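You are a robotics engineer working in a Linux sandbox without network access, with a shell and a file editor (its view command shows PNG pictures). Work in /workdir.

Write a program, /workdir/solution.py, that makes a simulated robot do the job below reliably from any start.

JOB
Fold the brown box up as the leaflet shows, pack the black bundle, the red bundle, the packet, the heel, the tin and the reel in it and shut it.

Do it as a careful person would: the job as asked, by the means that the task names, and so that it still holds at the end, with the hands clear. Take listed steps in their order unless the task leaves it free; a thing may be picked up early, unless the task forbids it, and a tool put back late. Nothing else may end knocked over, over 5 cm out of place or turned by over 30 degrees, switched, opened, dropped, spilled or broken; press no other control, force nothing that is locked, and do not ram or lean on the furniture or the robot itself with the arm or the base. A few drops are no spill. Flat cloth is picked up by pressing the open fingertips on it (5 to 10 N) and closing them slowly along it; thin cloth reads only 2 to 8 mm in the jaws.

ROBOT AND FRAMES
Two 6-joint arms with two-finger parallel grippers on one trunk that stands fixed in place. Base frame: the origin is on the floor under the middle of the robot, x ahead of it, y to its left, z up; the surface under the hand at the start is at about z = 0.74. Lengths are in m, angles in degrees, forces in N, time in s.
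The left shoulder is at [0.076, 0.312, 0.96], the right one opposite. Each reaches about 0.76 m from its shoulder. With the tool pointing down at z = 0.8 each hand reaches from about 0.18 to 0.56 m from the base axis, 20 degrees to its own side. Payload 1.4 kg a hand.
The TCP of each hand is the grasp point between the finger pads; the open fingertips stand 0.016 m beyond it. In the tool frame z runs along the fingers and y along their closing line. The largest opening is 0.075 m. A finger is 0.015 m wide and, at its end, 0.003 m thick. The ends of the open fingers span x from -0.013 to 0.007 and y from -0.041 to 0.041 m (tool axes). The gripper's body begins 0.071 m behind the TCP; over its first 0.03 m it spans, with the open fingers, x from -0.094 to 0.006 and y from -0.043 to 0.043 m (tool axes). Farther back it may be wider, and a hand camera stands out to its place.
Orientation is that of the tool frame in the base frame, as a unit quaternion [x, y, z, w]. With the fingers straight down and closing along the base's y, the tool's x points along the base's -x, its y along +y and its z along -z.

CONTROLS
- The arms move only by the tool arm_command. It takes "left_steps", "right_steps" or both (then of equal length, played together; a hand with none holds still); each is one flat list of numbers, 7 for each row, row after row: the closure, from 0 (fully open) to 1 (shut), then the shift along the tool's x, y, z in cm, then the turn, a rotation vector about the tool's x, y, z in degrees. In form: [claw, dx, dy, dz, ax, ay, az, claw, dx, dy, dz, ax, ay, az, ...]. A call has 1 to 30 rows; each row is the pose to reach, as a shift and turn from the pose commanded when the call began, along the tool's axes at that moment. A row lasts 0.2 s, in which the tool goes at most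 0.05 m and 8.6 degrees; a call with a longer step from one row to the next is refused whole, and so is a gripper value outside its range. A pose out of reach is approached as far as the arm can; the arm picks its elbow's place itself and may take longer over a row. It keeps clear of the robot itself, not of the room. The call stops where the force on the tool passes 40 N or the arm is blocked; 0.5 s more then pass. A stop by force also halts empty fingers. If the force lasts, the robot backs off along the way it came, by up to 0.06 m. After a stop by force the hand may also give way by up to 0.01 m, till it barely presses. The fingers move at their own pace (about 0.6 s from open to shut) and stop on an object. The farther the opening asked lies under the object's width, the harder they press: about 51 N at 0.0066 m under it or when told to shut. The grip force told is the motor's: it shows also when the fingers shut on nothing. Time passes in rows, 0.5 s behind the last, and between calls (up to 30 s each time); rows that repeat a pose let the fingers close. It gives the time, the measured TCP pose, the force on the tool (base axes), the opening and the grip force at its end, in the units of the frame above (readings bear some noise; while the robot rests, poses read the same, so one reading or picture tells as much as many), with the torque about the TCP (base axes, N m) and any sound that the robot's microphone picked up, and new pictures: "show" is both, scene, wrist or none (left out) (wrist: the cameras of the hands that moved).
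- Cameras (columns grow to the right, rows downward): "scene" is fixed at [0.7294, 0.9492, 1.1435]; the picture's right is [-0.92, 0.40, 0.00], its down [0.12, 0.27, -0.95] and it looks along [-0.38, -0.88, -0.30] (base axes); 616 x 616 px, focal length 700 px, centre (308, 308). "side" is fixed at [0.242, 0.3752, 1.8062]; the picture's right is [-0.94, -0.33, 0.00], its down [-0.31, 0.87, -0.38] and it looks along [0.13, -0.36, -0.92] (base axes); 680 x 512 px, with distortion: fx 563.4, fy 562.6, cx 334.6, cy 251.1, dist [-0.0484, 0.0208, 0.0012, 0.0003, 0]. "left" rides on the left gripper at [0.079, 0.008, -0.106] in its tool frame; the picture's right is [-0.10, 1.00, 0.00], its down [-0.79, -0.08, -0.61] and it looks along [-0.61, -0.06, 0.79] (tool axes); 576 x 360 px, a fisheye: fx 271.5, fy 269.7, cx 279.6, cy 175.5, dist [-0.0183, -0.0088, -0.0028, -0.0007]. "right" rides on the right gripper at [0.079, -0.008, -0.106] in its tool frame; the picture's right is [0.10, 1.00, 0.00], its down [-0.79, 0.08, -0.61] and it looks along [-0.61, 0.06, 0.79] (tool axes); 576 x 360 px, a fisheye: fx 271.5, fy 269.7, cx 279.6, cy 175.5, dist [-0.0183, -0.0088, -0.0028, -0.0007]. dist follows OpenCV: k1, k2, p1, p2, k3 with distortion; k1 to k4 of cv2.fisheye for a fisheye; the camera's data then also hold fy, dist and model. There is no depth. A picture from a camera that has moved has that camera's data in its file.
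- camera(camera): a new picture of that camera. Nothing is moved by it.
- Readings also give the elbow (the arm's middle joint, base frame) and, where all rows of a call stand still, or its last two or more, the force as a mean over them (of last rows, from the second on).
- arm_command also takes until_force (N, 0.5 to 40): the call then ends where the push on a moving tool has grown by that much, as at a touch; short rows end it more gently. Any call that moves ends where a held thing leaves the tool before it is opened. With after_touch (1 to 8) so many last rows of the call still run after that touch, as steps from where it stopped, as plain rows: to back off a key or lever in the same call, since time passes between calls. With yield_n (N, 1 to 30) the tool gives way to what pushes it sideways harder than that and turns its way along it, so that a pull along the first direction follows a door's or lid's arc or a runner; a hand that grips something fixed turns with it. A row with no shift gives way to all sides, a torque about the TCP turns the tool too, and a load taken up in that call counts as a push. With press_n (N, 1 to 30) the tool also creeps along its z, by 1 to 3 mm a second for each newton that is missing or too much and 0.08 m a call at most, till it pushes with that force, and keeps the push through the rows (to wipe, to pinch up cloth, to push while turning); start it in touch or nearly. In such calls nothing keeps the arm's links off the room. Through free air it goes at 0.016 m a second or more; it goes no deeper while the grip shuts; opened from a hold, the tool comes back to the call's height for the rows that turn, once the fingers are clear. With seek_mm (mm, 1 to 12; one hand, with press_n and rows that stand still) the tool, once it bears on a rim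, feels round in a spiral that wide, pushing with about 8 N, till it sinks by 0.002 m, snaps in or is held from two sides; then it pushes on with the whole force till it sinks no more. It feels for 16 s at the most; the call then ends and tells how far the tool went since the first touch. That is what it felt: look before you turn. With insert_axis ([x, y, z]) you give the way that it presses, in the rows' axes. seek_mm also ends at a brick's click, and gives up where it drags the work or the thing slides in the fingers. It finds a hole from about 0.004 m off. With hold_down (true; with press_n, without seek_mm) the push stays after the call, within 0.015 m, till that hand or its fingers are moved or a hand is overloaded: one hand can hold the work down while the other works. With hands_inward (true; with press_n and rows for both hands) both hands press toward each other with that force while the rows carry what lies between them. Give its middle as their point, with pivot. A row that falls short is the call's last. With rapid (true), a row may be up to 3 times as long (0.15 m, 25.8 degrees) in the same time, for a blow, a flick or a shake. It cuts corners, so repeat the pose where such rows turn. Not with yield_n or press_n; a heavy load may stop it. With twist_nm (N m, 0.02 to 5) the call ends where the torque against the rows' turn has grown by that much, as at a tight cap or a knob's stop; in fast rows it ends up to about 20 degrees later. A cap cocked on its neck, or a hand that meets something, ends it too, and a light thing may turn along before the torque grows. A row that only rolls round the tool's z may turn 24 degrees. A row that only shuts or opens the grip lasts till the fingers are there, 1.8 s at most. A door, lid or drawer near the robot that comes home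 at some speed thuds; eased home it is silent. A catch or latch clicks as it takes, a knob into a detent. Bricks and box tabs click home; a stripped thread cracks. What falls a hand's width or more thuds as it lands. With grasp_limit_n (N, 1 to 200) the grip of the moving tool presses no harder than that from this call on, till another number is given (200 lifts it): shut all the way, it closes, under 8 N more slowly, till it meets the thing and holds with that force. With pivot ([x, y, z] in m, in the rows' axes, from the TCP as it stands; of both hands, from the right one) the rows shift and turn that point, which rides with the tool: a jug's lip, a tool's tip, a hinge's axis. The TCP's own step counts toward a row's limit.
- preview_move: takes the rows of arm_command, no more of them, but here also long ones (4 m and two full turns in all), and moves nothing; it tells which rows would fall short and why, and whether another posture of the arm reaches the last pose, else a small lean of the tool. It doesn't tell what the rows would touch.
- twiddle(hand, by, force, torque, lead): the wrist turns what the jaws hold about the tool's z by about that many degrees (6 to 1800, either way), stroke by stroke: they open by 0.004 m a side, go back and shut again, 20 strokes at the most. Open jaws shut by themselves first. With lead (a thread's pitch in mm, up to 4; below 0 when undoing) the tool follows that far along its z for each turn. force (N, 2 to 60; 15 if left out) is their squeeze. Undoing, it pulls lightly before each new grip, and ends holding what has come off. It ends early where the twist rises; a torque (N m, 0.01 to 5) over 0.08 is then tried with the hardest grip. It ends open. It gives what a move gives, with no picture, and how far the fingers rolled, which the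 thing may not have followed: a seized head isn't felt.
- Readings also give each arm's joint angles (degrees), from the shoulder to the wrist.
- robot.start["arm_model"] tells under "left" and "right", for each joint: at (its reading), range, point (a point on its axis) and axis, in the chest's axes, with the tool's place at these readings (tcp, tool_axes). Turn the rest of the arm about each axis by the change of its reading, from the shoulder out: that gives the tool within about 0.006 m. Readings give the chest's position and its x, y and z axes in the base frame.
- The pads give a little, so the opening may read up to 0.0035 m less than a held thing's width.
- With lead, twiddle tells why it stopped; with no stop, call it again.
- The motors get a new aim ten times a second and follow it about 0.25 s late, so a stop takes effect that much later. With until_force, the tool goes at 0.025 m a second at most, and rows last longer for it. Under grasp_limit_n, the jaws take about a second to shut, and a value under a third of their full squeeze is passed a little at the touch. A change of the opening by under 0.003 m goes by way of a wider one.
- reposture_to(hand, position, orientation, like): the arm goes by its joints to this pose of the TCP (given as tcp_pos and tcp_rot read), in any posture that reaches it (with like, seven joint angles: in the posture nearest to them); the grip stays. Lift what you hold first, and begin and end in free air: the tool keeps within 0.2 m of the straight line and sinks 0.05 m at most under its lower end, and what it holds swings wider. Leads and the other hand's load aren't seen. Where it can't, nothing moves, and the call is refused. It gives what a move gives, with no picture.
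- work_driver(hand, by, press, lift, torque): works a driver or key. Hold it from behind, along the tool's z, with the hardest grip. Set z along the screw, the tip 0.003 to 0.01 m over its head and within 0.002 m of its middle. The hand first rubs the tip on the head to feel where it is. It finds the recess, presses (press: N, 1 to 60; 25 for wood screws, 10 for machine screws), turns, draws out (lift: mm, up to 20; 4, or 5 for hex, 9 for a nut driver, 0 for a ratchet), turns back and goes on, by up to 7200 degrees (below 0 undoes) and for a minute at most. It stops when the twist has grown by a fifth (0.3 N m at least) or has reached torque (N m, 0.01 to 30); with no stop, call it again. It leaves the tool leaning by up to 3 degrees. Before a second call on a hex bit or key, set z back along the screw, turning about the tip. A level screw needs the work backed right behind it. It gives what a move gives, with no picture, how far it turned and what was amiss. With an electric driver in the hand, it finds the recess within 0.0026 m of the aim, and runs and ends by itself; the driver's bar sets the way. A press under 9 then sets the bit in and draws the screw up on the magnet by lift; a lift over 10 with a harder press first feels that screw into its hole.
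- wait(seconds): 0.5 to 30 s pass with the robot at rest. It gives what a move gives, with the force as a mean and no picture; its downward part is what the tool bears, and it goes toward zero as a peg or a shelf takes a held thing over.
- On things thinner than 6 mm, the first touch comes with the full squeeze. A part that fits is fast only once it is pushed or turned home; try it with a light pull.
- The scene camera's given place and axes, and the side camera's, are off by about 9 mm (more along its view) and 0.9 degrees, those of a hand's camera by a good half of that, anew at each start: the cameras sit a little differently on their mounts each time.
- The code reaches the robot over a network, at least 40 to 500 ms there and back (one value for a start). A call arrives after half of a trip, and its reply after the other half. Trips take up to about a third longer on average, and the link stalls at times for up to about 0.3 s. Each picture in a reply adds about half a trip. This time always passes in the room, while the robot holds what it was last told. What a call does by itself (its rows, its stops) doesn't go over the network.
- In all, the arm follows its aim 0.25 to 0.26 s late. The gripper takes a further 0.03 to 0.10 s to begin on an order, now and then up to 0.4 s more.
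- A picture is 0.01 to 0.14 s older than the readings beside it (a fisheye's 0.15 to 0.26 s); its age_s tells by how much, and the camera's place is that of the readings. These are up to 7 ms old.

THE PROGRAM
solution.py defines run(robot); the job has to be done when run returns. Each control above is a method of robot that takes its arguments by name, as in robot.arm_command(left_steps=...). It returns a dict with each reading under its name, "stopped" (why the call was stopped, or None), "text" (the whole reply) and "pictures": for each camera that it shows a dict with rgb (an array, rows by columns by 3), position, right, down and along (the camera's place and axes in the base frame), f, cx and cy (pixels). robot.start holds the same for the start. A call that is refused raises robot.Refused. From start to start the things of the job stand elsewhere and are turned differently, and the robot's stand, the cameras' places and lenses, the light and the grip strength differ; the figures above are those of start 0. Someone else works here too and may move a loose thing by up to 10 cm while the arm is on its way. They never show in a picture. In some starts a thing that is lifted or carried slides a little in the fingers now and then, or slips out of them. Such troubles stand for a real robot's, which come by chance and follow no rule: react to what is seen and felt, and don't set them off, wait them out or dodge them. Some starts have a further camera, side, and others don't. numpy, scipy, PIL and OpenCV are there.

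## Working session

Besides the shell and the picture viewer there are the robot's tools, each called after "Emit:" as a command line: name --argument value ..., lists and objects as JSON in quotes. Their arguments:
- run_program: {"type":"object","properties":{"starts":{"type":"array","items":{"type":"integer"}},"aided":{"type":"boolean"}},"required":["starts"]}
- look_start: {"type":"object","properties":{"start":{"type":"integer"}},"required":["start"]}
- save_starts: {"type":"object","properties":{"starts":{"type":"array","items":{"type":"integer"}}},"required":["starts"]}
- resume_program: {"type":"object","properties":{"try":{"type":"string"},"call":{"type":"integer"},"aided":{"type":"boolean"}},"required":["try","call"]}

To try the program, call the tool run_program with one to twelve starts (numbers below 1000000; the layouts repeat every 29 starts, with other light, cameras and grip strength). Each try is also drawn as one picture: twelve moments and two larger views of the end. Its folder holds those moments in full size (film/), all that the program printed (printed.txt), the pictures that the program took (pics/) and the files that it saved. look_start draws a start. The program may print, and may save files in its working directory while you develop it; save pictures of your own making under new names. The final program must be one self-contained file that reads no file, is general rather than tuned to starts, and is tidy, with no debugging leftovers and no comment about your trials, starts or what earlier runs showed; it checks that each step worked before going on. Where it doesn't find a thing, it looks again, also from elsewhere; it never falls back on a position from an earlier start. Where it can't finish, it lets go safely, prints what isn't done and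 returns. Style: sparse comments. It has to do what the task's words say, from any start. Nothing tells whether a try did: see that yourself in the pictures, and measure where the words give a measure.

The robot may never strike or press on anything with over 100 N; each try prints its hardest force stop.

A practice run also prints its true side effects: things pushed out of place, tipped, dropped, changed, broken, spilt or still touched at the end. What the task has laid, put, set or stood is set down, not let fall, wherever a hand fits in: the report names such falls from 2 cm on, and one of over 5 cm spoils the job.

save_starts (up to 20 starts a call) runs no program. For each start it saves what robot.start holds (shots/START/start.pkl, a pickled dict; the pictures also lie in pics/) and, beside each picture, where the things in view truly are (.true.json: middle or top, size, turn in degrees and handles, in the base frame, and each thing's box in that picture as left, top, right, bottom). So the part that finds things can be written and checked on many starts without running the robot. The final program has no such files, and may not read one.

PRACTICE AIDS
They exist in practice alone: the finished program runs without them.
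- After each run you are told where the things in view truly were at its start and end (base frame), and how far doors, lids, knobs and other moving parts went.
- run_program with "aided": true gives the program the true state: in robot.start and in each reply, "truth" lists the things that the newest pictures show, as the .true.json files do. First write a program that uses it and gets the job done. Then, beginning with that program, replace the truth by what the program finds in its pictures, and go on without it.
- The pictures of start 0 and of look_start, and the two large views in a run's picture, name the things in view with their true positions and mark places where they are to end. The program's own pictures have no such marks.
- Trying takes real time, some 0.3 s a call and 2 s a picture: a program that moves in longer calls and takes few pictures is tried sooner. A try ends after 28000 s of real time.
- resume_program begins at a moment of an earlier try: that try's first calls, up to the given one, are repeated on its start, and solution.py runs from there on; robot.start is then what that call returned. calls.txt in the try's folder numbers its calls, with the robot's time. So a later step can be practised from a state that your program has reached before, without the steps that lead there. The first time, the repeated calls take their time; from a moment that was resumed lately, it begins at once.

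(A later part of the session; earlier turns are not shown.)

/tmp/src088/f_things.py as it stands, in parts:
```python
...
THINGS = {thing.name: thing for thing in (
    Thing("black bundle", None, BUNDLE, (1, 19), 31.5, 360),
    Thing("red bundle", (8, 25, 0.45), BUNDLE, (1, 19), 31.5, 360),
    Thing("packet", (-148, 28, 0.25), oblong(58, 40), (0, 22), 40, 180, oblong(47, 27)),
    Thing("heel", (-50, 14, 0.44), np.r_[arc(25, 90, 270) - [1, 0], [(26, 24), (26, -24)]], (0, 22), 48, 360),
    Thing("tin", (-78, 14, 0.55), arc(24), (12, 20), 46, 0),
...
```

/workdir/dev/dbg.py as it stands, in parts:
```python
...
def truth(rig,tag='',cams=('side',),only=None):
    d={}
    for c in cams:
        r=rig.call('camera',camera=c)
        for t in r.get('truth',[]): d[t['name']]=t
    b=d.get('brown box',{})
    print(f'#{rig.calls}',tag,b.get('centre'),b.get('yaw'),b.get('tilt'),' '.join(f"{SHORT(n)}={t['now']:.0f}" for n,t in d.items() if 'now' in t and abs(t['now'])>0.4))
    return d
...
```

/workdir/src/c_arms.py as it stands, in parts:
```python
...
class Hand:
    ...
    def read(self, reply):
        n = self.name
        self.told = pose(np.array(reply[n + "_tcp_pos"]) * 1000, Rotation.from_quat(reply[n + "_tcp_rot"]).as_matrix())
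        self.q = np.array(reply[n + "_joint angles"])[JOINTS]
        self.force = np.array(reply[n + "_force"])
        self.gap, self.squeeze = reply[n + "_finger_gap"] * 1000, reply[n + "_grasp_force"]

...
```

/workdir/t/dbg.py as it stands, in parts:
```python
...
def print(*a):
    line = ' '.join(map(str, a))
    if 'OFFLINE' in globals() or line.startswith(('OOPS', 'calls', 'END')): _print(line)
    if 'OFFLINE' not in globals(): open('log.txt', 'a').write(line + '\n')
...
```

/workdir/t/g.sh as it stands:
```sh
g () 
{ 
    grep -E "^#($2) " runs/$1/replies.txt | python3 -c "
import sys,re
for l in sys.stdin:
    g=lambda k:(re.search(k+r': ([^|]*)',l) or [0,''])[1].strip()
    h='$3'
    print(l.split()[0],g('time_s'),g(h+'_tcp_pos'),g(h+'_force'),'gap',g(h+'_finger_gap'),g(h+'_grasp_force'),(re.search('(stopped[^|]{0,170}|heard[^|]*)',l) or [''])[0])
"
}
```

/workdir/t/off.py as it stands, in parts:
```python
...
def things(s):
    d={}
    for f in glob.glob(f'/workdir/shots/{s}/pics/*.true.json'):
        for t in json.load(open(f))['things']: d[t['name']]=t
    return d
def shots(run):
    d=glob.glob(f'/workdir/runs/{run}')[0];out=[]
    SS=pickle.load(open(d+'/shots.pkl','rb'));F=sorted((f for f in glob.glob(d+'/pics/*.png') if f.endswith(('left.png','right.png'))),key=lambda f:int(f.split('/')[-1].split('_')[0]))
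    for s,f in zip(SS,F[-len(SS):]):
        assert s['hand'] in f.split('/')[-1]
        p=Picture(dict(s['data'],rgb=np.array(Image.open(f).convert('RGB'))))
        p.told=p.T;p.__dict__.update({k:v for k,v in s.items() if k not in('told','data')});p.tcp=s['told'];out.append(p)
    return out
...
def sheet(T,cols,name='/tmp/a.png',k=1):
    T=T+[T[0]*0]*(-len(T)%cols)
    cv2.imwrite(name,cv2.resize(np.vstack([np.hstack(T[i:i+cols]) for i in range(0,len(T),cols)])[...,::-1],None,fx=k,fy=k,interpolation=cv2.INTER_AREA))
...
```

```bash
cd /workdir && sed -n '/^#719/,/^#745/p' runs/089_start9/log.txt | cut -c1-150; echo; sed -n '/^#707 look/,/^#733/p' runs/089_start7/log.txt | cut -c1-150; ls runs/089_start9 runs/089_start9/film; ls runs/089_start9/pics | tail -14
```

```text
#719 look aim lr n69 s0.93 box err [3, 1, 0] 0 top=82(+5) inner=98(+5) Lbear=93(+9)
     fol l 2.0 [47 47 76][41 75] r 0.6 [-80 -38  95][-77  97] back=90 lid=61 flap=82 [399. -14.]
     fol l 2.1 [46 48 74][41 75] r 1.2 [-77 -37  93][-73  95] back=90 lid=61 flap=87 [399. -14.]
     fol l 2.4 [46 48 74][41 75] r 1.8 [-73 -39  89][-70  93] back=90 lid=61 flap=94 [399. -14.]
     fol l 2.7 [45 48 73][41 75] r 2.3 [-69 -41  88][-66  92] back=90 lid=61 flap=102 [399. -14.]
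     fol l 3.0 [45 48 73][41 75] r 2.9 [-65 -38  88][-62  91] back=91 lid=62 flap=108 [399. -14.]
     fol l 3.0 [45 48 73][41 75] r 3.2 [-64 -38  90][-62  91] back=91 lid=62 flap=110 [399. -14.]
#727 look aim lr n68 s0.93 box err [0, -1, 0] -0 top=82(+4) inner=98(+5) Lfear=90(-5) Lbear=93(+9)
#727 bend_flap  g0.1/0.0 (399,-14) y22 t0 flap=110 lid=62
     fol l 3.5 [47 47 74][40 74] r 3.0 [-61 -39  85][-62  85] back=nan lid=64 flap=110 [399. -14.]
     fol l 3.9 [46 47 72][40 72] r 2.7 [-62 -38  79][-64  79] back=nan lid=66 flap=110 [399. -14.]
     fol l 4.3 [46 47 71][39 71] r 2.3 [-63 -38  74][-65  74] back=nan lid=68 flap=110 [399. -14.]
     fol l 4.5 [43 47 68][38 69] r 2.1 [-64 -37  68][-65  68] back=nan lid=70 flap=110 [399. -14.]
     fol l 4.7 [42 47 67][37 67] r 2.2 [-66 -38  61][-66  63] back=nan lid=73 flap=108 [399. -14.]
     fol l 4.8 [42 47 65][37 66] r 2.3 [-67 -37  55][-66  57] back=nan lid=75 flap=108 [399. -14.]
     fol l 4.9 [42 47 63][36 64] r 2.3 [-67 -36  49][-66  51] back=nan lid=78 flap=108 [399. -14.]
     fol l 5.2 [42 47 63][36 62] r 2.2 [-66 -37  49][-66  49] back=nan lid=80 flap=108 [399. -14.]
     fol l 5.0 [43 47 59][35 61] r 0.0 [-74 -43  59][-80  56] back=nan lid=86 flap=93 [399. -14.]
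     fol l 5.4 [44 47 59][35 58] r 0.0 [-100  -40   87][-100   88] back=88 lid=87 flap=91 [399. -14.]
     fol l 6.0 [44 48 58][34 56] r 0.0 [-102  -37   87][-100   88] back=88 lid=87 flap=91 [399. -14.]
#741 tuck_flap  g0.1/0.0 (399,-13) y22 t0 lid=58 flap=83
#745 look shut lr n91 s0.66 box err [1, 0, 0] 1 top=82(+5) flap=83(+7) Rfear=90(-7)

#707 look aim lr n63 s0.95 box err [1, 0, 0] -1 Lfear=90(-6)
     fol l 1.7 [41 49 73][40 72] r 0.6 [-84 -39  83][-80  86] back=nan lid=69 flap=76 [390. -15.]
     fol l 2.0 [42 48 72][40 72] r 0.7 [-78 -37  82][-77  84] back=nan lid=69 flap=83 [390. -15.]
     fol l 2.2 [42 48 70][40 72] r 1.2 [-77 -37  79][-73  82] back=nan lid=70 flap=87 [390. -15.]
     fol l 2.6 [42 48 71][40 72] r 1.8 [-73 -38  78][-69  81] back=nan lid=71 flap=94 [390. -15.]
     fol l 3.0 [42 48 71][40 72] r 1.9 [-66 -39  78][-65  80] back=nan lid=72 flap=106 [390. -15.]
     fol l 3.0 [43 48 70][40 72] r 1.9 [-65 -38  79][-65  80] back=nan lid=71 flap=107 [390. -15.]
#715 look aim lr n62 s0.90 box err [1, -1, 0] -1 Lfear=90(-6) Lbear=97(-10)
#715 bend_flap  g0.0/0.0 (390,-15) y22 t0 flap=107 lid=71
     fol l 3.2 [44 48 67][38 68] r 2.0 [-67 -40  69][-66  72] back=nan lid=75 flap=107 [390. -15.]
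     fol l 3.3 [44 48 66][37 67] r 1.9 [-66 -39  67][-66  68] back=nan lid=77 flap=106 [390. -15.]
     fol l 3.4 [44 48 64][37 66] r 1.9 [-66 -39  63][-67  65] back=nan lid=79 flap=106 [390. -15.]
     fol l 3.5 [44 48 64][36 65] r 1.8 [-67 -39  61][-67  62] back=nan lid=80 flap=106 [390. -15.]
     fol l 3.6 [43 48 63][36 64] r 1.9 [-68 -38  56][-67  58] back=nan lid=82 flap=105 [390. -15.]
     fol l 3.6 [43 48 62][36 63] r 2.0 [-68 -38  51][-67  55] back=nan lid=84 flap=105 [390. -15.]
     fol l 3.8 [43 48 62][36 62] r 2.1 [-68 -37  50][-67  51] back=nan lid=85 flap=104 [390. -15.]
     fol l 4.0 [43 48 60][35 61] r 2.1 [-67 -37  48][-67  49] back=nan lid=86 flap=104 [390. -15.]
     fol l 3.6 [42 48 58][35 61] r 0.0 [-74 -44  61][-80  56] back=nan lid=89 flap=90 [391. -15.]
     fol l 3.1 [42 49 55][35 58] r 0.0 [-97 -37  88][-100   88] back=88 lid=93 flap=nan [391. -15.]
     fol l 3.0 [42 48 55][34 56] r 0.0 [-99 -36  88][-100   88] back=88 lid=94 flap=nan [391. -15.]
#729 tuck_flap  g0.0/0.0 (391,-15) y22 t0 flap=86
#733 look shut lr n140 s0.99 box err [0, 0, 0] -1 Rfear=90(-5) Rwing=91(-6)
runs/089_start9:
a.pkl
calls.txt
film
film.png
h.pkl
log.txt
p.pkl
pics
printed.txt
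replies.txt
shots.pkl
solution.py

runs/089_start9/film:
00_0s.png
01_35s.png
02_82s.png
03_145s.png
04_234s.png
05_359s.png
06_570s.png
07_817s.png
08_1005s.png
09_1175s.png
10_1447s.png
11_1554s.png
785_left.json
785_left.png
786_right.json
786_right.png
803_left.json
803_left.png
804_right.json
804_right.png
816_left.json
816_left.png
817_right.json
817_right.png
818_scene.json
818_scene.png
```

```bash
cd /workdir && sed -n '/^#615 bend/,/^#633/p' runs/089_start13/log.txt | cut -c1-150; grep -E "packed|DROPPED" runs/089_start9/log.txt | cut -c1-170; cat > /tmp/v.py <<'E'
exec(open('/workdir/t/off.py').read())
P=shots('089_start9')
sel=[p for p in P if p.call in(684,685,744,745)]
sheet([p.rgb for p in sel],2,k=1.4)
E
python3 /tmp/v.py
```

```text
#615 bend_flap  g0.0/0.1 (392,-1) y22 t0 flap=112 lid=60
     fol l 3.7 [44 47 74][41 75] r 2.5 [-59 -37  94][-61  92] back=89 lid=65 flap=111 [392.  -1.]
     fol l 4.0 [45 47 73][40 73] r 2.1 [-60 -37  89][-63  85] back=88 lid=68 flap=110 [392.  -1.]
     fol l 4.0 [42 47 70][39 71] r 1.9 [-63 -37  80][-64  79] back=nan lid=71 flap=108 [392.  -1.]
     fol l 4.0 [42 47 68][38 69] r 1.8 [-64 -37  73][-65  72] back=nan lid=74 flap=107 [392.  -1.]
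     fol l 3.9 [41 48 65][37 67] r 1.7 [-65 -36  66][-66  65] back=nan lid=76 flap=106 [392.  -1.]
     fol l 3.8 [41 47 64][37 65] r 1.7 [-66 -37  59][-67  58] back=nan lid=79 flap=104 [392.  -1.]
     fol l 3.8 [41 47 63][36 63] r 1.5 [-66 -36  54][-67  51] back=nan lid=82 flap=104 [392.  -1.]
     fol l 4.0 [42 47 62][35 62] r 1.5 [-66 -37  51][-67  49] back=nan lid=84 flap=102 [392.  -1.]
     fol l 4.0 [42 47 60][35 61] r 0.0 [-75 -44  64][-80  56] back=nan lid=87 flap=91 [392.   0.]
     fol l 4.3 [42 47 59][35 58] r 0.0 [-97 -39  92][-100   88] back=87 lid=88 flap=91 [392.   0.]
     fol l 4.2 [40 48 55][34 56] r 0.0 [-100  -37   88][-100   88] back=88 lid=92 flap=88 [392.   0.]
#629 tuck_flap  g0.0/0.1 (392,0) y22 t0 flap=88 lid=91
#633 look shut lr n142 s0.98 box err [1, -1, 0] -0 top=82(+5) Lfear=90(+6) Lbear=89(+11) Rfear=90(+5)
  DROPPED packet 391
  packed packet in_box True seen [-9. 70.  0.] true (array([-20.,  87.,  23.]), 90)
  packed black bundle in_box True seen [ 3. 24.  0.] true (array([ 1., 25., 13.]), 0)
  packed reel in_box True seen [33. 67. -0.] true (array([35., 67., 18.]), 0)
  DROPPED red bundle 515
  packed red bundle in_box True seen [-11. -17.   0.] true (array([-16., -20.,  13.]), 0)
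  DROPPED tin 564
  packed tin in_box True seen [ 24. -62.  -0.] true (array([ 22., -63.,  13.]), 0)
  packed heel in_box False seen [  18. -296.   -0.] true (array([  15., -295.,   11.]), 0)
  packed heel in_box True seen [-25. -66.  -0.] true (array([-30., -66.,  14.]), 0)
```

View /tmp/a.png

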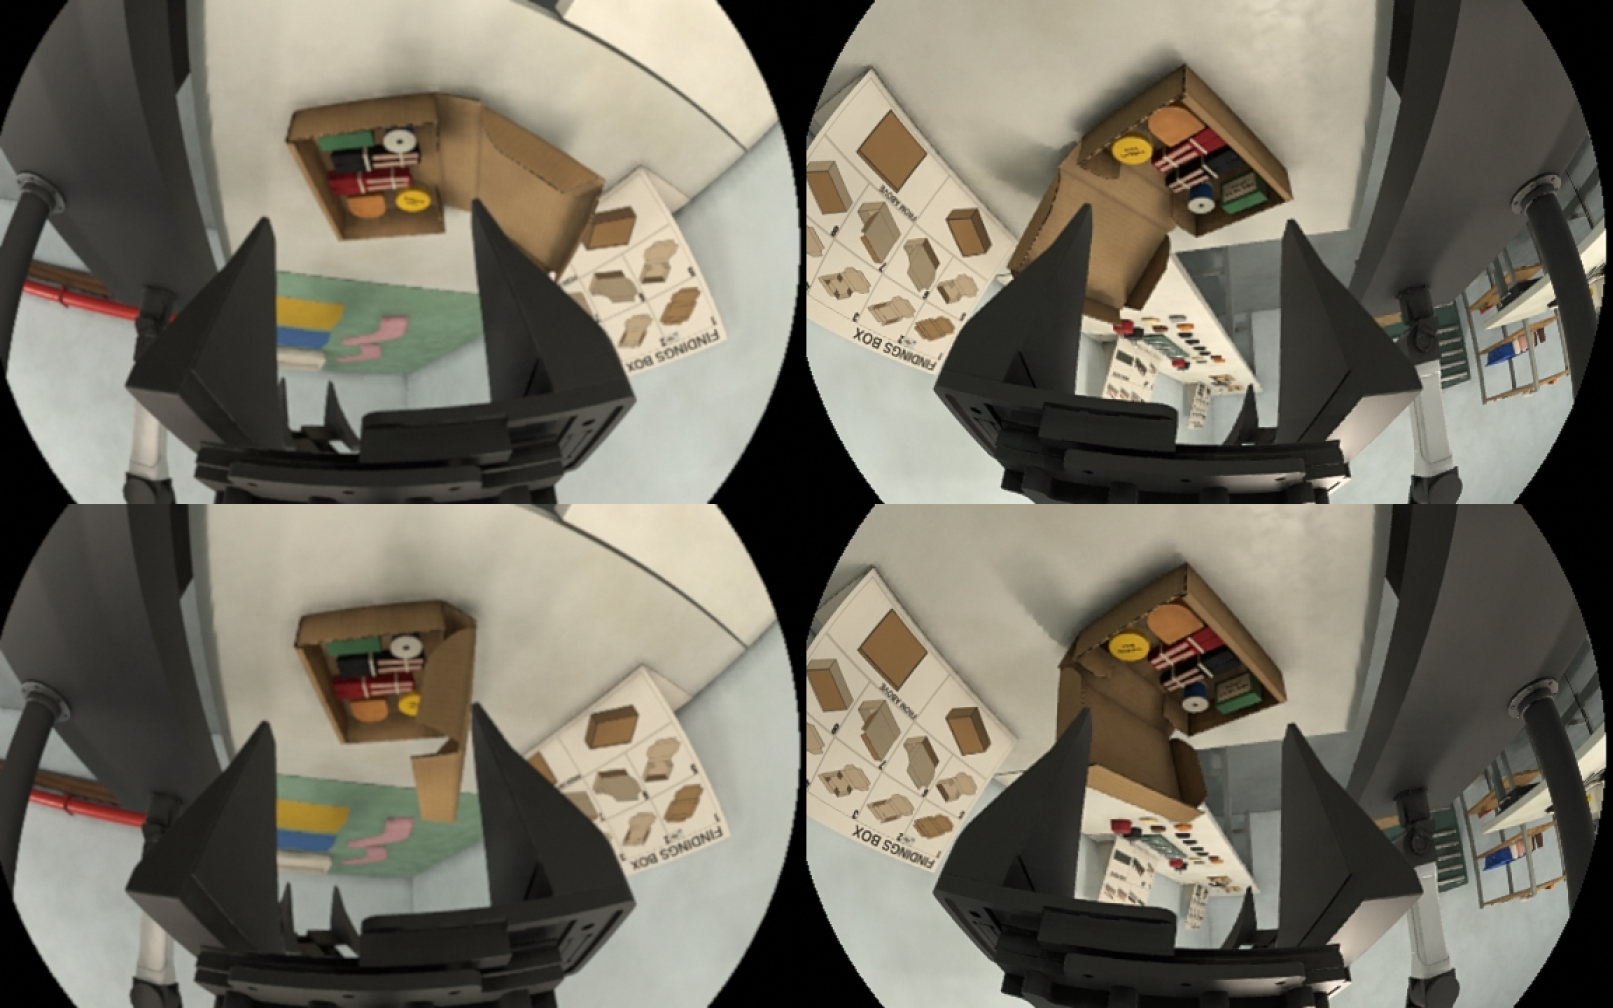

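```bash
cd /workdir && for s in 7 40 19 1 13 51; do echo "== $s"; grep -nE "STOP|RECOVER|!!|OFF|RESYNC|saved" runs/089_start$s/log.txt | cut -c1-200; done; cat src/c_arms.py | sed -n 95,288p
```

```text
== 7
16:== saved a at call 144 t None
21:   STOP 160 ['left'] stopped in row 2 (left hand): the force on the tool passed its limit at 40 N (th [456.  99.   4.]
23:   STOP 164 ['left'] stopped in row 4 (left hand): the held thing left the tool; the commanded pose i [463.  96.   9.]
28:   STOP 181 ['left'] stopped in row 4 (left hand): the held thing left the tool; the commanded pose i [468.  96.  12.]
33:   STOP 198 ['left'] stopped in row 4 (left hand): the held thing left the tool; the commanded pose i [469.  94.  15.]
38:   STOP 215 ['left'] stopped in row 4 (left hand): the held thing left the tool; the commanded pose i [468.  95.  13.]
43:   STOP 232 ['left'] stopped in row 3 (left hand): the held thing left the tool; the commanded pose i [468.  96.  12.]
48:   STOP 249 ['left'] stopped in row 3 (left hand): the force on the tool passed its limit at 40 N (th [467.  95.  11.]
57:   RESYNC 283 left
97:   STOP 412 ['left'] stopped in row 2 (left hand): the held thing left the tool; the commanded pose i [299. -25.  29.]
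106:   STOP 418 ['left'] stopped in row 2 (left hand): the force on the tool passed its limit at 40 N (th [281. -12.   6.]
136:== saved h at call 504 t None
178:== saved p at call 674 t None
== 40
14:== saved a at call 127 t None
30:   STOP 186 ['right'] stopped in row 4 (right hand): the held thing left the tool; the commanded pose  [ 466. -142.    7.]
34:   STOP 202 ['right'] stopped in row 4 (right hand): the held thing left the tool; the commanded pose  [ 471. -148.   11.]
38:   STOP 213 ['right'] stopped in row 2 (right hand): the force on the tool passed its limit at 40 N (t [ 461. -148.    3.]
51:   OFF 261 left 24 mm 2.6 deg [27.5 44.  85.4 27.  75.  30.3] [ 0.2 -0.4 -1.7]
59:   OFF 288 left 24 mm 3.2 deg [30.6 65.8 39.9 77.5 84.6 24.6] [ 1.  -0.1 -1.3]
75:   STOP 321 ['left'] stopped in row 3 (left hand): the held thing left the tool; the commanded pose i [306.  -6.  21.]
111:== saved h at call 410 t None
115:   RESYNC 422 left
143:   STOP 533 ['right'] stopped in row 4 (right hand): the force on the tool passed its limit at 40 N (t [ 707. -228.   14.]
144:#533 !! drag stopped in row 4 (right hand): the force on the tool passed its limit at 40 N (the readings are from after the stop); the commanded pose is now the measured one (396,-13) y25 t0 Rwing
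145:  RECOVER 533 stopped in row 4 (right hand): the force on the tool passed its limit at 40 N (the reading ['drag', '_go3', 'go', 'move', 'play', 'halt']
146:   RESYNC 539 right
148:   STOP 556 ['right'] stopped in row 4 (right hand): the force on the tool passed its limit at 40 N (t [ 717. -230.   22.]
149:#556 !! drag stopped in row 4 (right hand): the force on the tool passed its limit at 40 N (the readings are from after the stop); the commanded pose is now the measured one (396,-13) y25 t0 Rwing
150:  RECOVER 556 stopped in row 4 (right hand): the force on the tool passed its limit at 40 N (the reading ['drag', '_go3', 'go', 'move', 'play', 'halt']
151:   RESYNC 562 right
153:   STOP 577 ['right'] stopped in row 6 (right hand): the arm was blocked (hand on something outside);  [ 757. -224.   47.]
154:#577 !! drag stopped in row 6 (right hand): the arm was blocked (hand on something outside); the commanded pose is now the measured one (396,-13) y25 t0 Rwing=91 Lwing=91 Lside=89 Lbear=96 Rbear=9
155:  RECOVER 577 stopped in row 6 (right hand): the arm was blocked (hand on something outside); the comman ['drag', '_go3', 'go', 'move', 'play', 'halt']
157:   OFF 596 right 24 mm 2.3 deg [ 7.2 75.8 34.  25.6 88.7 -0.9] [-0.2 -1.5  1.7]
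158:   STOP 597 ['right'] stopped in row 6 (right hand): the arm was blocked (hand on something outside);  [ 747. -205.   49.]
159:#597 !! drag stopped in row 6 (right hand): the arm was blocked (hand on something outside); the commanded pose is now the measured one (396,-13) y25 t0 Rwing=91 Lwing=91 Lside=89 Rbear=94 Lbear=9
160:  RECOVER 597 stopped in row 6 (right hand): the arm was blocked (hand on something outside); the comman ['drag', '_go3', 'go', 'move', 'play', 'halt']
162:   STOP 617 ['right'] stopped in row 6 (right hand): the arm was blocked (hand on something outside);  [ 734. -181.   47.]
163:#617 !! drag stopped in row 6 (right hand): the arm was blocked (hand on something outside); the commanded pose is now the measured one (396,-13) y25 t0 Rwing=91 Lwing=91 Rbear=94 Lside=89 Rside=8
164:  RECOVER 617 stopped in row 6 (right hand): the arm was blocked (hand on something outside); the comman ['drag', '_go3', 'go', 'move', 'play', 'halt']
166:   STOP 637 ['right'] stopped in row 6 (right hand): the force on the tool passed its limit at 40 N (t [ 706. -205.    6.]
167:#637 !! drag stopped in row 6 (right hand): the force on the tool passed its limit at 40 N (the readings are from after the stop); the commanded pose is now the measured one (396,-13) y25 t0 Rwing
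168:  RECOVER 637 stopped in row 6 (right hand): the force on the tool passed its limit at 40 N (the reading ['drag', '_go3', 'go', 'move', 'play', 'halt']
180:   STOP 719 ['right'] stopped in row 1 (right hand): the arm was blocked (hand on something outside);  [ 740. -223.   43.]
181:#719 !! drag stopped in row 1 (right hand): the arm was blocked (hand on something outside); the commanded pose is now the measured one (392,-16) y23 t0 Rwing=91 Lwing=91 Lside=89 Rbear=93 Lbear=9
182:  RECOVER 719 stopped in row 1 (right hand): the arm was blocked (hand on something outside); the comman ['drag', '_go3', 'go', 'move', 'play', 'halt']
184:   STOP 739 ['right'] stopped in row 6 (right hand): the arm was blocked (hand on something outside);  [ 739. -224.   48.]
185:#739 !! drag stopped in row 6 (right hand): the arm was blocked (hand on something outside); the commanded pose is now the measured one (392,-16) y23 t0 Rwing=91 Lwing=91 Lside=89 Rbear=93 Lbear=9
186:  RECOVER 739 stopped in row 6 (right hand): the arm was blocked (hand on something outside); the comman ['drag', '_go3', 'go', 'move', 'play', 'halt']
188:   STOP 759 ['right'] stopped in row 6 (right hand): the arm was blocked; the commanded pose is now th [ 715. -225.    7.]
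189:#759 !! drag stopped in row 6 (right hand): the arm was blocked; the commanded pose is now the measured one (392,-16) y23 t0 Rwing=91 Lwing=91 Rbear=93 Lside=89 Rside=89 Lbear=96 Lfear=90 flap=76
190:  RECOVER 759 stopped in row 6 (right hand): the arm was blocked; the commanded pose is now the measured ['drag', '_go3', 'go', 'move', 'play', 'halt']
191:   RESYNC 765 right
200:== saved p at call 814 t None
== 19
15:== saved a at call 134 t None
64:   STOP 298 ['left'] stopped in row 2 (left hand): the held thing left the tool; the commanded pose i [299. -19.  29.]
67:   STOP 300 ['left'] stopped in row 3 (left hand): the held thing left the tool; the commanded pose i [297. -20.  23.]
70:   STOP 303 ['left'] stopped in row 6 (left hand): the held thing left the tool; the commanded pose i [290. -12.   9.]
76:   STOP 307 ['left'] stopped in row 2 (left hand): the force on the tool passed its limit at 40 N (th [286.  -9.   5.]
106:== saved h at call 392 t None
122:   OFF 456 left 25 mm 2.6 deg [15.3 59.2 49.8 71.7 90.2 -3.2] [-0.1  0.1 -2.2]
145:   OFF 545 right 24 mm 2.3 deg [ 7.9 60.2 49.8 71.2 89.8  0.8] [ 0.  -0.1 -0.8]
147:   OFF 554 right 26 mm 3.2 deg [ 7.7 68.8 40.6 72.8 89.8 -2.8] [ 1.   0.5 -1.6]
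154:== saved p at call 576 t None
== 1
17:== saved a at call 153 t None
22:   STOP 171 ['left'] stopped in row 4 (left hand): the force on the tool passed its limit at 40 N (th [457. 114.  10.]
36:   STOP 221 ['right'] stopped in row 3 (right hand): the held thing left the tool; the commanded pose  [ 445. -165.    2.]
49:   OFF 270 left 26 mm 2.8 deg [30.  44.8 84.5 27.6 77.2 31. ] [-0.6 -0.6  0. ]
57:   OFF 297 left 25 mm 3.8 deg [33.  67.5 36.6 80.5 86.6 24.6] [-1.2  0.4 -1.8]
58:   RESYNC 299 left
75:   STOP 333 ['left'] stopped in row 2 (left hand): the held thing left the tool; the commanded pose i [300.  -9.  30.]
114:== saved h at call 425 t None
156:== saved p at call 597 t None
== 13
14:== saved a at call 128 t None
20:   STOP 147 ['left'] stopped in row 3 (left hand): the held thing left the tool; the commanded pose i [452. 159.   8.]
29:   RESYNC 181 left
47:   OFF 246 right 25 mm 3.2 deg [31.6 62.  47.2 74.  85.1 27.1] [ 0.1 -0.2 -1.1]
71:   STOP 310 ['left'] stopped in row 2 (left hand): the held thing left the tool; the commanded pose i [299.  32.  25.]
109:== saved h at call 400 t None
139:   STOP 514 ['right'] stopped in row 5 (right hand): the held thing left the tool; the commanded pose  [ 477. -189.   84.]
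153:== saved p at call 574 t None
== 51
18:== saved a at call 152 t None
33:   STOP 207 ['right'] stopped in row 3 (right hand): the held thing left the tool; the commanded pose  [ 447. -166.    3.]
39:   RESYNC 226 right
47:   OFF 256 left 25 mm 2.3 deg [28.3 45.4 83.1 29.9 74.2 28.7] [-0.9 -0.7 -0.9]
88:   RESYNC 356 left
108:== saved h at call 408 t None
150:== saved p at call 573 t None
    def read(self, reply):
        n = self.name
        self.told = pose(np.array(reply[n + "_tcp_pos"]) * 1000, Rotation.from_quat(reply[n + "_tcp_rot"]).as_matrix())
        self.q = np.array(reply[n + "_joint angles"])[JOINTS]
        self.force = np.array(reply[n + "_force"])
        self.gap, self.squeeze = reply[n + "_finger_gap"] * 1000, reply[n + "_grasp_force"]

    def settle(self):
        """Takes the measured pose as the commanded one, as the robot does after a stop."""
        self.sent, self.aim, self.at = self.told, self.q, self.q
        self.lead, self.push, self.moved = np.zeros(6), np.zeros(3), False

    def fell_short(self, at_the_end):
        """Estimates the pose that the robot has commanded in place of one out of reach."""
        self.sent, self.astray = self.told @ inv(self.arm.fk(self.aim)) @ self.sent if at_the_end else self.told, True
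        if at_the_end:
            self.aim = self.q

    @property
    def T(self):
        return self.arm.real(self.q, self.way)

    @property
    def goal(self):
        return self.arm.real(self.aim, self.way)

    @property
    def tip(self):
        return apply(self.T, TIP)

    def give(self, direction):
        """How many mm the tip yields for each newton along this direction."""
        lever = self.arm.jacobian(self.q)[1][:3].T @ direction
        return lever @ np.radians(lever / 1000 / GAIN)

    def flex(self, q):
        return self.arm.jacobian(q)[1][:3].T @ self.push / 1000 / GAIN

    def rows(self, step):
        """Commands for one waypoint, led by the joints' friction and by the force asked."""
        arm = self.arm
        if step.T is None and step.push.any() and not self.moved:
            self.aim = self.q
        self.moved = True
        A, push, first, out = self.goal, self.push, self.aim, []
        B = A if step.T is None else step.T
        self.claw = self.claw if step.gap is None else 1 - step.gap / 75
        far, turn = apart(A, B)
        count = max(step.rows, int(np.ceil(max(far / step.pace, turn / min(7.0, step.pace)))))
        if step.swing:
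            last, room = arm.solve(B, None, self.way)
            count = max(count, int(np.abs(last - first).max() / 8) + 1)
        for t in np.arange(1, count + 1) / count:
            q, room = (first + t * (last - first), room) if step.swing else arm.solve(blend(A, B, t), self.aim, self.way)
            if room < -6:
                raise Failed(f"the {self.name} arm cannot reach {B[:3, 3].round()}")
            way = np.clip(self.way + (q - self.aim) / 0.7, -1, 1)
            q = np.clip(q - arm.slip(q, way) + arm.slip(q, self.way), arm.low, arm.high)
            self.aim, self.way, self.push = q, way, push + t * (step.push - push)
            q = q + self.flex(q)
            moving = np.abs(q - self.at) > 0.15
            self.lead, self.at = np.where(moving, np.sign(q - self.at), self.lead), np.where(moving, q, self.at)
            command = np.clip(q + STICK * self.lead - SAG, arm.low + [0.5, 0.5, -3.5, 0.5, 0.5, 0.5], arm.high - 0.5)
            out.append((arm.fk(command), self.claw))
        return out


class Rig:
    def __init__(self, robot):
        self.robot = robot
        self.hands = {n: Hand(n, robot.start) for n in HANDS}
        self.clicks, self.still = 0, True

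    def call(self, control, **args):
        self.still = control == "camera"
        try:
            reply = getattr(self.robot, control)(**args)
        except self.robot.Refused as refusal:
            raise Failed(f"the robot refused a move: {refusal}")
        self.clicks += sum(line.count("click") for line in reply.get("text", "").split("\n") if "heard" in line)
        if "left_tcp_pos" in reply:
            for hand in self.hands.values():
                hand.read(reply)
        return reply

    def picture(self, name):
        if not self.still:
            time.sleep(0.25)
        hand = self.hands[name]
        picture = Picture(self.call("camera", camera=name)["pictures"][name])
        picture.hand, picture.q, picture.way, picture.gap = name, hand.q, hand.way, hand.gap
        return self.locate(picture)

    def locate(self, picture):
        """Places the camera of a picture by the arm's model."""
        hand = self.hands[picture.hand]
        T = hand.arm.real(picture.q, picture.way)
        picture.T, picture.tip = T @ hand.mount, apply(T, TIP)
        return picture

    def plan(self, plans):
        """Rows for lists of Steps, one list for each hand named, in step with each other."""
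        tracks = {n: [] for n in plans}
        for hand in map(self.hands.get, plans):
            hand.at, hand.moved = hand.q + hand.flex(hand.q), False
        for i in range(max(map(len, plans.values()))):
            for n, plan in plans.items():
                if i < len(plan):
                    tracks[n] += self.hands[n].rows(plan[i])
            longest = max(map(len, tracks.values()))
            for track in tracks.values():
                track += track[-1:] * (longest - len(track))
        return [dict(zip(tracks, row)) for row in zip(*tracks.values())]

    def move(self, squeeze=None, **plans):
        hands = [self.hands[n] for n in plans]
        before = [dict(vars(hand)) for hand in hands]
        try:
            rows = self.plan(plans)
        except Failed:
            for hand, state in zip(hands, before):
                vars(hand).update(state)
            raise
        self.play(rows, squeeze)
        for _ in range(3):
            before = [hand.q for hand in hands]
            if not any(np.abs(hand.q - hand.aim).max() > 4 and not hand.push.any() for hand in hands):
                break
            self.play(rows[-1:] * 2)
            if max(np.abs(hand.q - q).max() for hand, q in zip(hands, before)) < 1:
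                break

    def spread(self, rows):
        """The rows with more between them wherever a step would be too long."""
        last, out = {n: self.hands[n].sent for n in rows[0]}, []
        for row in rows:
            parts = 1 + int(max(max(far / 48, turn / 8.3) for n in row for far, turn in [apart(last[n], row[n][0])]))
            out += [{n: (blend(last[n], T, k / parts), claw) for n, (T, claw) in row.items()} for k in range(1, parts + 1)]
            last = {n: row[n][0] for n in row}
        return out

    def play(self, rows, squeeze=None):
        """Sends rows. A call that ends only because card came loose from the jaws is taken up where it ended."""
        rows, patience = self.spread(rows), 3
        while rows:
            held = {n: (hand.sent, hand.claw) for n, hand in self.hands.items()}
            reply = self.send(rows[:30], squeeze)
            stop = str(reply["stopped"] or "")
            if "left the tool" in stop and patience:
                for hand in self.hands.values():
                    hand.sent = hand.told
                done = min([int(row) for row in re.findall(r"row (\d+)", stop)] + [len(rows), 30]) - 1
                rows, patience = self.spread([held | row for row in rows[done:]]), patience - 1
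                continue
            if stop:
                self.halt(stop, rows[0])
            for name, why in re.findall(r"(left|right) hand out of reach(.*)", reply["text"]):
                self.hands[name].fell_short(len(rows) <= 30)
                if any(float(far) > 0.02 for far in re.findall(r"short by ([\d.]+) m", why)):
                    raise Stopped(f"the {name} arm fell short")
            rows = self.spread(rows[30:]) if rows[30:] else []

    def halt(self, why, moving=()):
        """A stop takes the load off both hands; one that was only holding the work presses again."""
        idle = {n: [Step(push=hand.push, rows=2)] for n, hand in self.hands.items() if n not in moving and hand.push.any()}
        for hand in self.hands.values():
            hand.settle()
        if idle and moving:
            self.move(**idle)
        raise Stopped(why)

    def wait(self, seconds):
        stop = self.call("wait", seconds=seconds)["stopped"]
        if stop:
            self.halt(stop)

    def resync(self, name):
        """Rows are relative, so a command that the robot has altered is given anew as an absolute pose."""
        hand = self.hands[name]
        if hand.astray or np.abs(hand.q - hand.aim).max() > 1.6:
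            self.call("reposture_to", hand=name, position=list(hand.sent[:3, 3] / 1000),
                      orientation=list(Rotation.from_matrix(hand.sent[:3, :3]).as_quat()), like=list(np.insert(hand.q, 2, 0)))
            hand.astray = False

    def send(self, rows, squeeze):
        args = {} if squeeze is None else {"grasp_limit_n": squeeze}
        for n in rows[0]:
            back = inv(self.hands[n].sent)
            args[n + "_steps"] = [float(v) for row in rows for D in [back @ row[n][0]]
                                  for v in (row[n][1], *D[:3, 3] / 10, *rotvec(D))]
        reply = self.call("arm_command", **args)
        for n in rows[0]:
            self.hands[n].sent = rows[-1][n][0]
        return reply
```

```bash
cd /workdir; sed -n '136,200p' runs/089_start40/log.txt | grep -v RECOVER | cut -c1-130; cat > /tmp/v.py <<'E'
exec(open('/workdir/t/off.py').read())
P=shots('089_start40')
print([(p.call,p.hand[0]) for p in P if 525<p.call<600])
for p in P:
    if 525<p.call<780 and p.hand=='right':
        for n in ('red bundle','heel','tin'):
            if n in p.truth and p.truth[n]['centre'][0]>.6: print(p.call,n,np.round(np.array(p.truth[n]['centre'])*1000),p.truth[n]['yaw'],p.truth[n]['tilt'])
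E
python3 /tmp/v.py | awk 'NR==1||NR%3==0' | head -30
```

```text
#501 take_front left g8.9/74.3 (348,-14) y-25 t0 Lbear=96 back=24
#508 look ensure lr n160 s0.99 box err [-1, 2, 0] 1 Rfear=90(-6)
#516 pick right red bundle g75.1/32.4 (396,-13) y25 t0 
#519 look set_down lr n110 s0.95 box err [-3, -1, 0] 1 Lbear=96(+6) Rfear=90(-6) Rbear=94(+5)
#524 set_down right red bundle g75.1/41.0 (396,-13) y25 t0 
#526 look pack lr n122 s0.97 box err [-2, -1, 0] 0 Rfear=90(-6) Rbear=94(+6)
  packed red bundle in_box True seen [  1. -23.  -0.] true (array([ -0., -24.,  13.]), 0)
   STOP 533 ['right'] stopped in row 4 (right hand): the force on the tool passed its limit at 40 N (t [ 707. -228.   14.]
#533 !! drag stopped in row 4 (right hand): the force on the tool passed its limit at 40 N (the readings are from after the stop);
   RESYNC 539 right
#541 look bring lr n159 s0.99 box err [-1, 1, 0] 0 Lbear=96(+13) Rfear=90(-6)
   STOP 556 ['right'] stopped in row 4 (right hand): the force on the tool passed its limit at 40 N (t [ 717. -230.   22.]
#556 !! drag stopped in row 4 (right hand): the force on the tool passed its limit at 40 N (the readings are from after the stop);
   RESYNC 562 right
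#564 look bring lr n157 s0.98 box err [0, 1, 0] 0 Lbear=96(+13) Rfear=90(-6)
   STOP 577 ['right'] stopped in row 6 (right hand): the arm was blocked (hand on something outside);  [ 757. -224.   47.]
#577 !! drag stopped in row 6 (right hand): the arm was blocked (hand on something outside); the commanded pose is now the measure
#584 look bring lr n157 s0.98 box err [-1, 2, 0] -0 Lbear=96(+13) Rfear=90(-6)
   OFF 596 right 24 mm 2.3 deg [ 7.2 75.8 34.  25.6 88.7 -0.9] [-0.2 -1.5  1.7]
   STOP 597 ['right'] stopped in row 6 (right hand): the arm was blocked (hand on something outside);  [ 747. -205.   49.]
#597 !! drag stopped in row 6 (right hand): the arm was blocked (hand on something outside); the commanded pose is now the measure
#604 look bring lr n159 s0.99 box err [-1, 2, 0] -0 Lbear=96(+13) Rfear=90(-6)
   STOP 617 ['right'] stopped in row 6 (right hand): the arm was blocked (hand on something outside);  [ 734. -181.   47.]
#617 !! drag stopped in row 6 (right hand): the arm was blocked (hand on something outside); the commanded pose is now the measure
#624 look bring lr n156 s0.97 box err [-1, 1, 0] -0 Lbear=96(+13) Rfear=90(-6)
   STOP 637 ['right'] stopped in row 6 (right hand): the force on the tool passed its limit at 40 N (t [ 706. -205.    6.]
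#637 !! drag stopped in row 6 (right hand): the force on the tool passed its limit at 40 N (the readings are from after the stop);
#644 look bring lr n158 s0.98 box err [-1, 1, 0] -0 Lbear=96(+13) Rfear=90(-6)
#659 drag right tin g75.1/0.2 (396,-13) y25 t0 
#675 drag right tin g75.1/0.0 (396,-13) y25 t0 
  packed tin in_box False seen [ 223. -277.   -0.] true (array([ 184., -333.,   24.]), 86)
#683 drag right heel g75.1/0.0 (396,-13) y25 t0 
#693 pick right heel g75.1/48.8 (396,-13) y25 t0 
#696 look set_down lr n127 s0.95 box err [-1, -2, 0] -0 Lfear=90(-4) Rfear=90(-6)
#699 set_down right heel g75.1/57.6 (392,-16) y23 t0 
#701 look pack lr n129 s0.93 box err [1, -3, 0] 0 Lfear=90(-6) Rfear=90(-6)
  packed heel in_box True seen [-27. -69.   0.] true (array([-29., -73.,  14.]), 0)
#714 look fill lr n153 s0.98 box err [0, 0, 0] 0 Lbear=96(+13) Rfear=90(-7)
   STOP 719 ['right'] stopped in row 1 (right hand): the arm was blocked (hand on something outside);  [ 740. -223.   43.]
#719 !! drag stopped in row 1 (right hand): the arm was blocked (hand on something outside); the commanded pose is now the measure
#726 look bring lr n155 s0.99 box err [0, 0, 0] 0 Lbear=96(+12) Rfear=90(-7)
   STOP 739 ['right'] stopped in row 6 (right hand): the arm was blocked (hand on something outside);  [ 739. -224.   48.]
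#739 !! drag stopped in row 6 (right hand): the arm was blocked (hand on something outside); the commanded pose is now the measure
#746 look bring lr n156 s0.99 box err [1, 0, 0] 0 Lbear=96(+12) Rfear=90(-7)
   STOP 759 ['right'] stopped in row 6 (right hand): the arm was blocked; the commanded pose is now th [ 715. -225.    7.]
#759 !! drag stopped in row 6 (right hand): the arm was blocked; the commanded pose is now the measured one (392,-16) y23 t0 Rwing
   RESYNC 765 right
#767 look bring lr n154 s0.98 box err [2, -1, 0] 0 Lbear=96(+12) Rfear=90(-7)
#785 drag right tin g75.1/0.0 (392,-16) y23 t0 
#793 pick right tin g75.1/45.8 (392,-16) y23 t0 
#796 look set_down lr n121 s0.93 box err [0, -3, 0] 0 Rfear=90(-7)
#799 set_down right tin g75.1/54.6 (392,-16) y23 t0 
#801 look pack lr n125 s0.96 box err [1, -4, 0] 0 Rfear=90(-7)
  packed tin in_box True seen [ 30. -67.  -0.] true (array([ 29., -67.,  13.]), 0)
#814 look fill lr n158 s0.99 box err [-1, -1, 0] 0 Lbear=96(+12) Rfear=90(-7)
== saved p at call 814 t None
[(526, 'r'), (527, 'r'), (529, 'r'), (540, 'l'), (541, 'r'), (543, 'l'), (544, 'r'), (546, 'l'), (547, 'r'), (549, 'l'), (550, 'r'), (552, 'r'), (563, 'l'), (564, 'r'), (566, 'l'), (567, 'r'), (569, 'l'), (570, 'r'), (572, 'l'), (573, 'r'), (575, 'r'), (583, 'l'), (584, 'r'), (586, 'l'), (587, 'r'), (589, 'l'), (590, 'r'), (592, 'l'), (593, 'r'), (595, 'r')]
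527 tin [ 740. -229.  750.] 52.0 0
544 tin [ 744. -233.  750.] 5.0 0
552 tin [ 744. -233.  750.] 5.0 0
570 tin [ 723. -237.  764.] -49.0 86
584 tin [ 713. -213.  763.] 98.0 86
593 tin [ 713. -213.  763.] 98.0 86
607 tin [ 700. -198.  764.] 95.0 97
615 tin [ 700. -198.  764.] 95.0 97
630 tin [ 704. -210.  764.] 83.0 86
644 tin [ 718. -311.  764.] 113.0 86
653 tin [ 718. -311.  764.] 113.0 86
666 tin [ 707. -166.  764.] 87.0 86
677 tin [ 704. -237.  764.] -79.0 86
696 tin [ 704. -237.  764.] -79.0 86
706 tin [ 704. -237.  764.] -79.0 86
714 tin [ 704. -237.  764.] -79.0 86
729 tin [ 704. -236.  764.] -78.0 86
737 tin [ 704. -236.  764.] -78.0 86
752 tin [ 704. -236.  764.] -78.0 86
767 tin [ 618. -244.  750.] -25.0 0
776 tin [ 618. -244.  750.] -25.0 0
```

View /workdir/runs/089_start40/film.png

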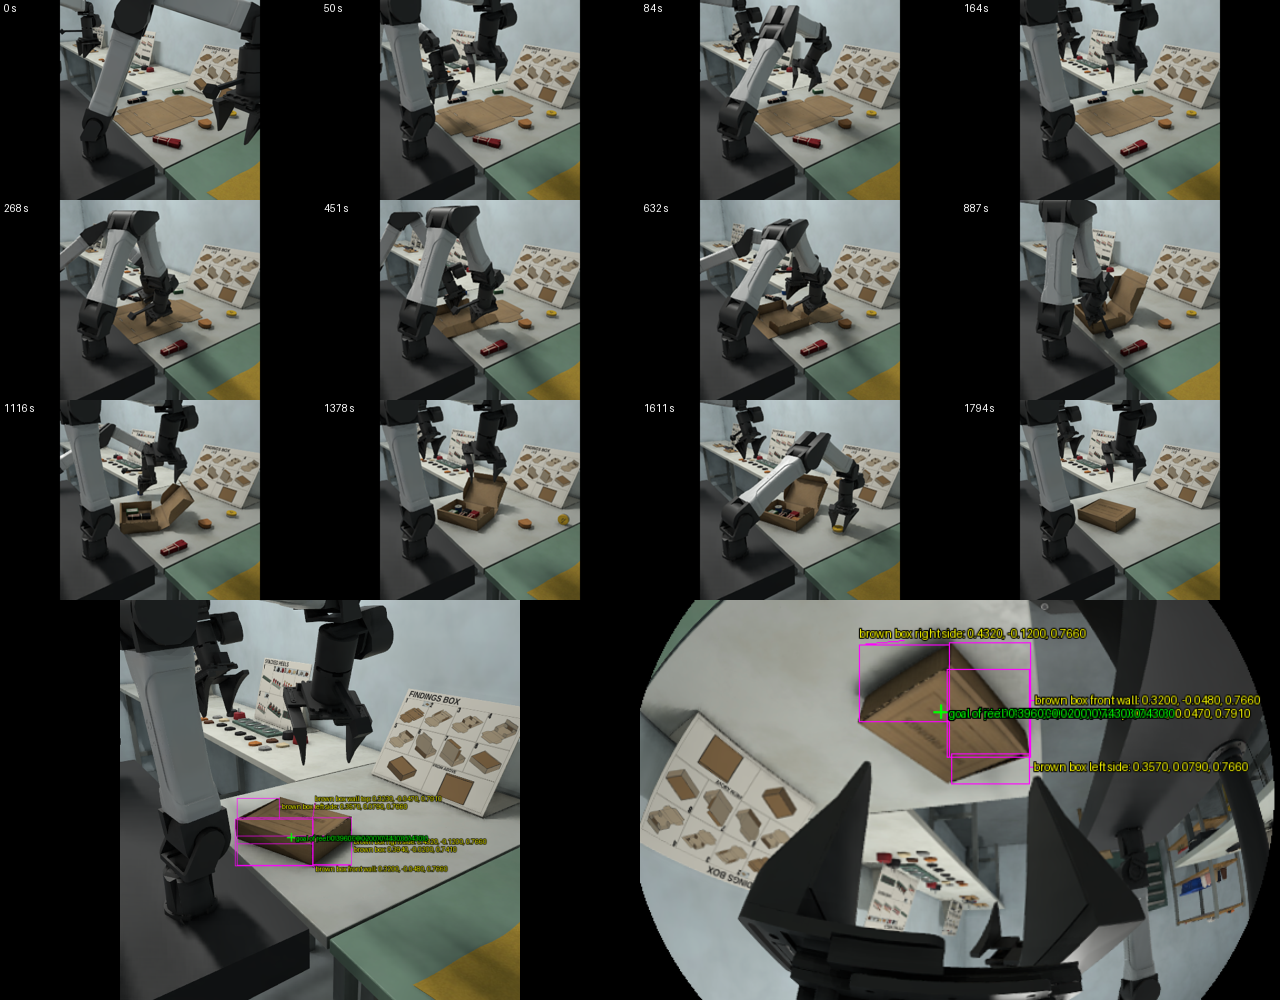

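```bash
cd /workdir && . t/g.sh; g 089_start40 "52[6-9]|53[0-4]|55[1-6]" right | cut -c1-200; cat > /tmp/v.py <<'E'
exec(open('/workdir/t/off.py').read())
for s in range(29):
    t=things(s)
    o=[]
    for n in THINGS:
        if n in t:
            c=np.array(t[n]['centre'])*1000
            r=min(np.hypot(c[0]-60,c[1]-300),np.hypot(c[0]-60,c[1]+300))
            if r>600: o.append(f"{n} r{r:.0f} ({c[0]:.0f},{c[1]:.0f})")
    if o: print(s,'; '.join(o))
P=shots('089_start40')
sheet([p.rgb for p in P if p.call in(529,552)],2,k=1.4)
E
python3 /tmp/v.py; sed -n 1,60p src/f_things.py
```

```text
#528 1203.5 [0.7292, -0.2385, 0.8005] [-5.4, -1.0, -0.1] gap 0.0 29.9 
#530 1205.3 [0.7342, -0.2322, 0.7899] [-4.1, -0.4, -0.5] gap 0.0 30.2 
#531 1209.4 [0.7426, -0.2324, 0.7687] [-0.8, -0.7, 4.8] gap 0.0 30.3 
#532 1210.3 [0.7447, -0.2314, 0.7694] [1.7, -0.1, 3.0] gap 0.0 30.1 
#533 1212.2 [0.6932, -0.2423, 0.7607] [-1.8, 0.4, 0.4] gap 0.0 0.1 stopped in row 4 (right hand): the force on the tool passed its limit at 40 N (the readings are from after the stop); the commanded p

#534 1213.4 [0.6935, -0.2423, 0.7612] [-1.1, 0.0, -0.9] gap 0.0 0.0 
#551 1239.0 [0.7296, -0.2404, 0.8054] [-3.7, -0.8, -0.6] gap 0.0004 38.5 
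#553 1240.8 [0.7339, -0.2355, 0.7891] [-5.3, -0.6, 0.5] gap 0.0004 38.5 
#554 1243.9 [0.7423, -0.2356, 0.7686] [0.5, -0.1, 4.2] gap 0.0004 37.6 
#555 1244.8 [0.7425, -0.2351, 0.7689] [-0.2, 0.1, 4.1] gap 0.0004 38.7 
#556 1246.6 [0.7023, -0.2452, 0.7674] [-1.5, -0.4, -0.2] gap 0.0004 0.2 stopped in row 4 (right hand): the force on the tool passed its limit at 40 N (the readings are from after the stop); the comman

1 tin r614 (668,-215)
2 packet r639 (697,256)
3 heel r606 (656,-191)
7 black bundle r643 (661,72); tin r606 (665,-325)
10 heel r624 (680,-226)
11 packet r682 (728,161); tin r684 (740,-229)
12 tin r610 (670,-284); reel r613 (650,134)
14 reel r639 (673,118)
15 packet r606 (665,266)
18 heel r601 (647,-169)
23 tin r603 (661,-352)
24 heel r607 (636,-108)


# ---- seeing the things to pack

def oblong(length, width):
    return np.array([(1, 1), (1, -1), (-1, -1), (-1, 1)]) * [length / 2, width / 2]


def arc(radius, first=0, last=340):
    a = np.radians(np.arange(first, last + 1, 20))
    return radius * np.c_[np.cos(a), -np.sin(a)]


def coloured(picture, hue, spread, least):
    stray = np.abs(wrap(picture.hue - hue))
    return ramp(stray, spread + 3, spread - 3) * ramp(picture.saturation, 0.85 * least, 1.15 * least)


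class Thing:
    """A thing's look: hue, its spread and the least saturation; the outline and heights of the coloured part; a white
    patch on top; the turn after which it looks the same. It is gripped across its y, where it is `width` wide."""

    def __init__(self, name, colour, outline, heights, width, period, patch=None):
        self.name, self.colour, self.width, self.period, self.height = name, colour, width, period, heights[-1]
        self.outline, outline = outline, between(np.r_[outline, outline[:1]], max(1, 24 // len(outline)))
        self.body = np.array([(*p, z) for p in outline for z in heights[:2]])
        self.patch = None if patch is None else np.array([(*p, self.height) for p in patch])
        self.radius = np.linalg.norm(outline, axis=1).max()
        self.jaws = np.array([(x, s * (width / 2 + y), 0) for x in (-24, -14, -4, 7) for y in (3, 11) for s in (1, -1)])

    def mask(self, picture):
        """From 0 to 1, how much each pixel has this thing's colour."""
        if self.colour:
            return coloured(picture, *self.colour)
        around = np.percentile(picture.light[::4, ::4][picture.free[::4, ::4] > 0], 75)
        return ramp(around - picture.light, 0.7, 1.0) * ramp(picture.saturation, 0.3, 0.22)

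    def drawn(self, picture, T, corner, size):
        """The pixels of a window that the coloured part covers when the thing stands at T."""
        image = np.zeros((2 * size[1], 2 * size[0]), np.uint8)
        for points, value in ((self.body, 255), (self.patch, 0)):
            if points is not None:
                px = 2 * (picture.project(apply(T, points)) - corner) + 0.5
                cv2.fillConvexPoly(image, cv2.convexHull(np.int32(px * 16)), value, cv2.LINE_8, 4)
        return cv2.resize(image, tuple(size), interpolation=cv2.INTER_AREA) / np.float32(255)

    def fit(self, picture, mask, strips, place, level):
        """Slides and turns the thing over its colour: its pose, how well the two overlap, how many pixels show."""
        reach = picture.project(np.c_[arc(self.radius + 35) + place, np.full(18, level + self.height / 2)])
        corner = np.maximum(reach.min(0), 0).astype(int)
        size = np.minimum(reach.max(0), mask.shape[::-1]).astype(int) - corner
        if size.min() < 6:
            return None, 0, 0
        window = np.s_[corner[1]:corner[1] + size[1], corner[0]:corner[0] + size[0]]
        free = picture.free[window]
        colour = np.maximum(mask[window], strips[window]) * free
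        vote = 2.4 * colour - free

        def standing(v):
            return pose([*v[:2], level], rot(Z, v[2]))
```

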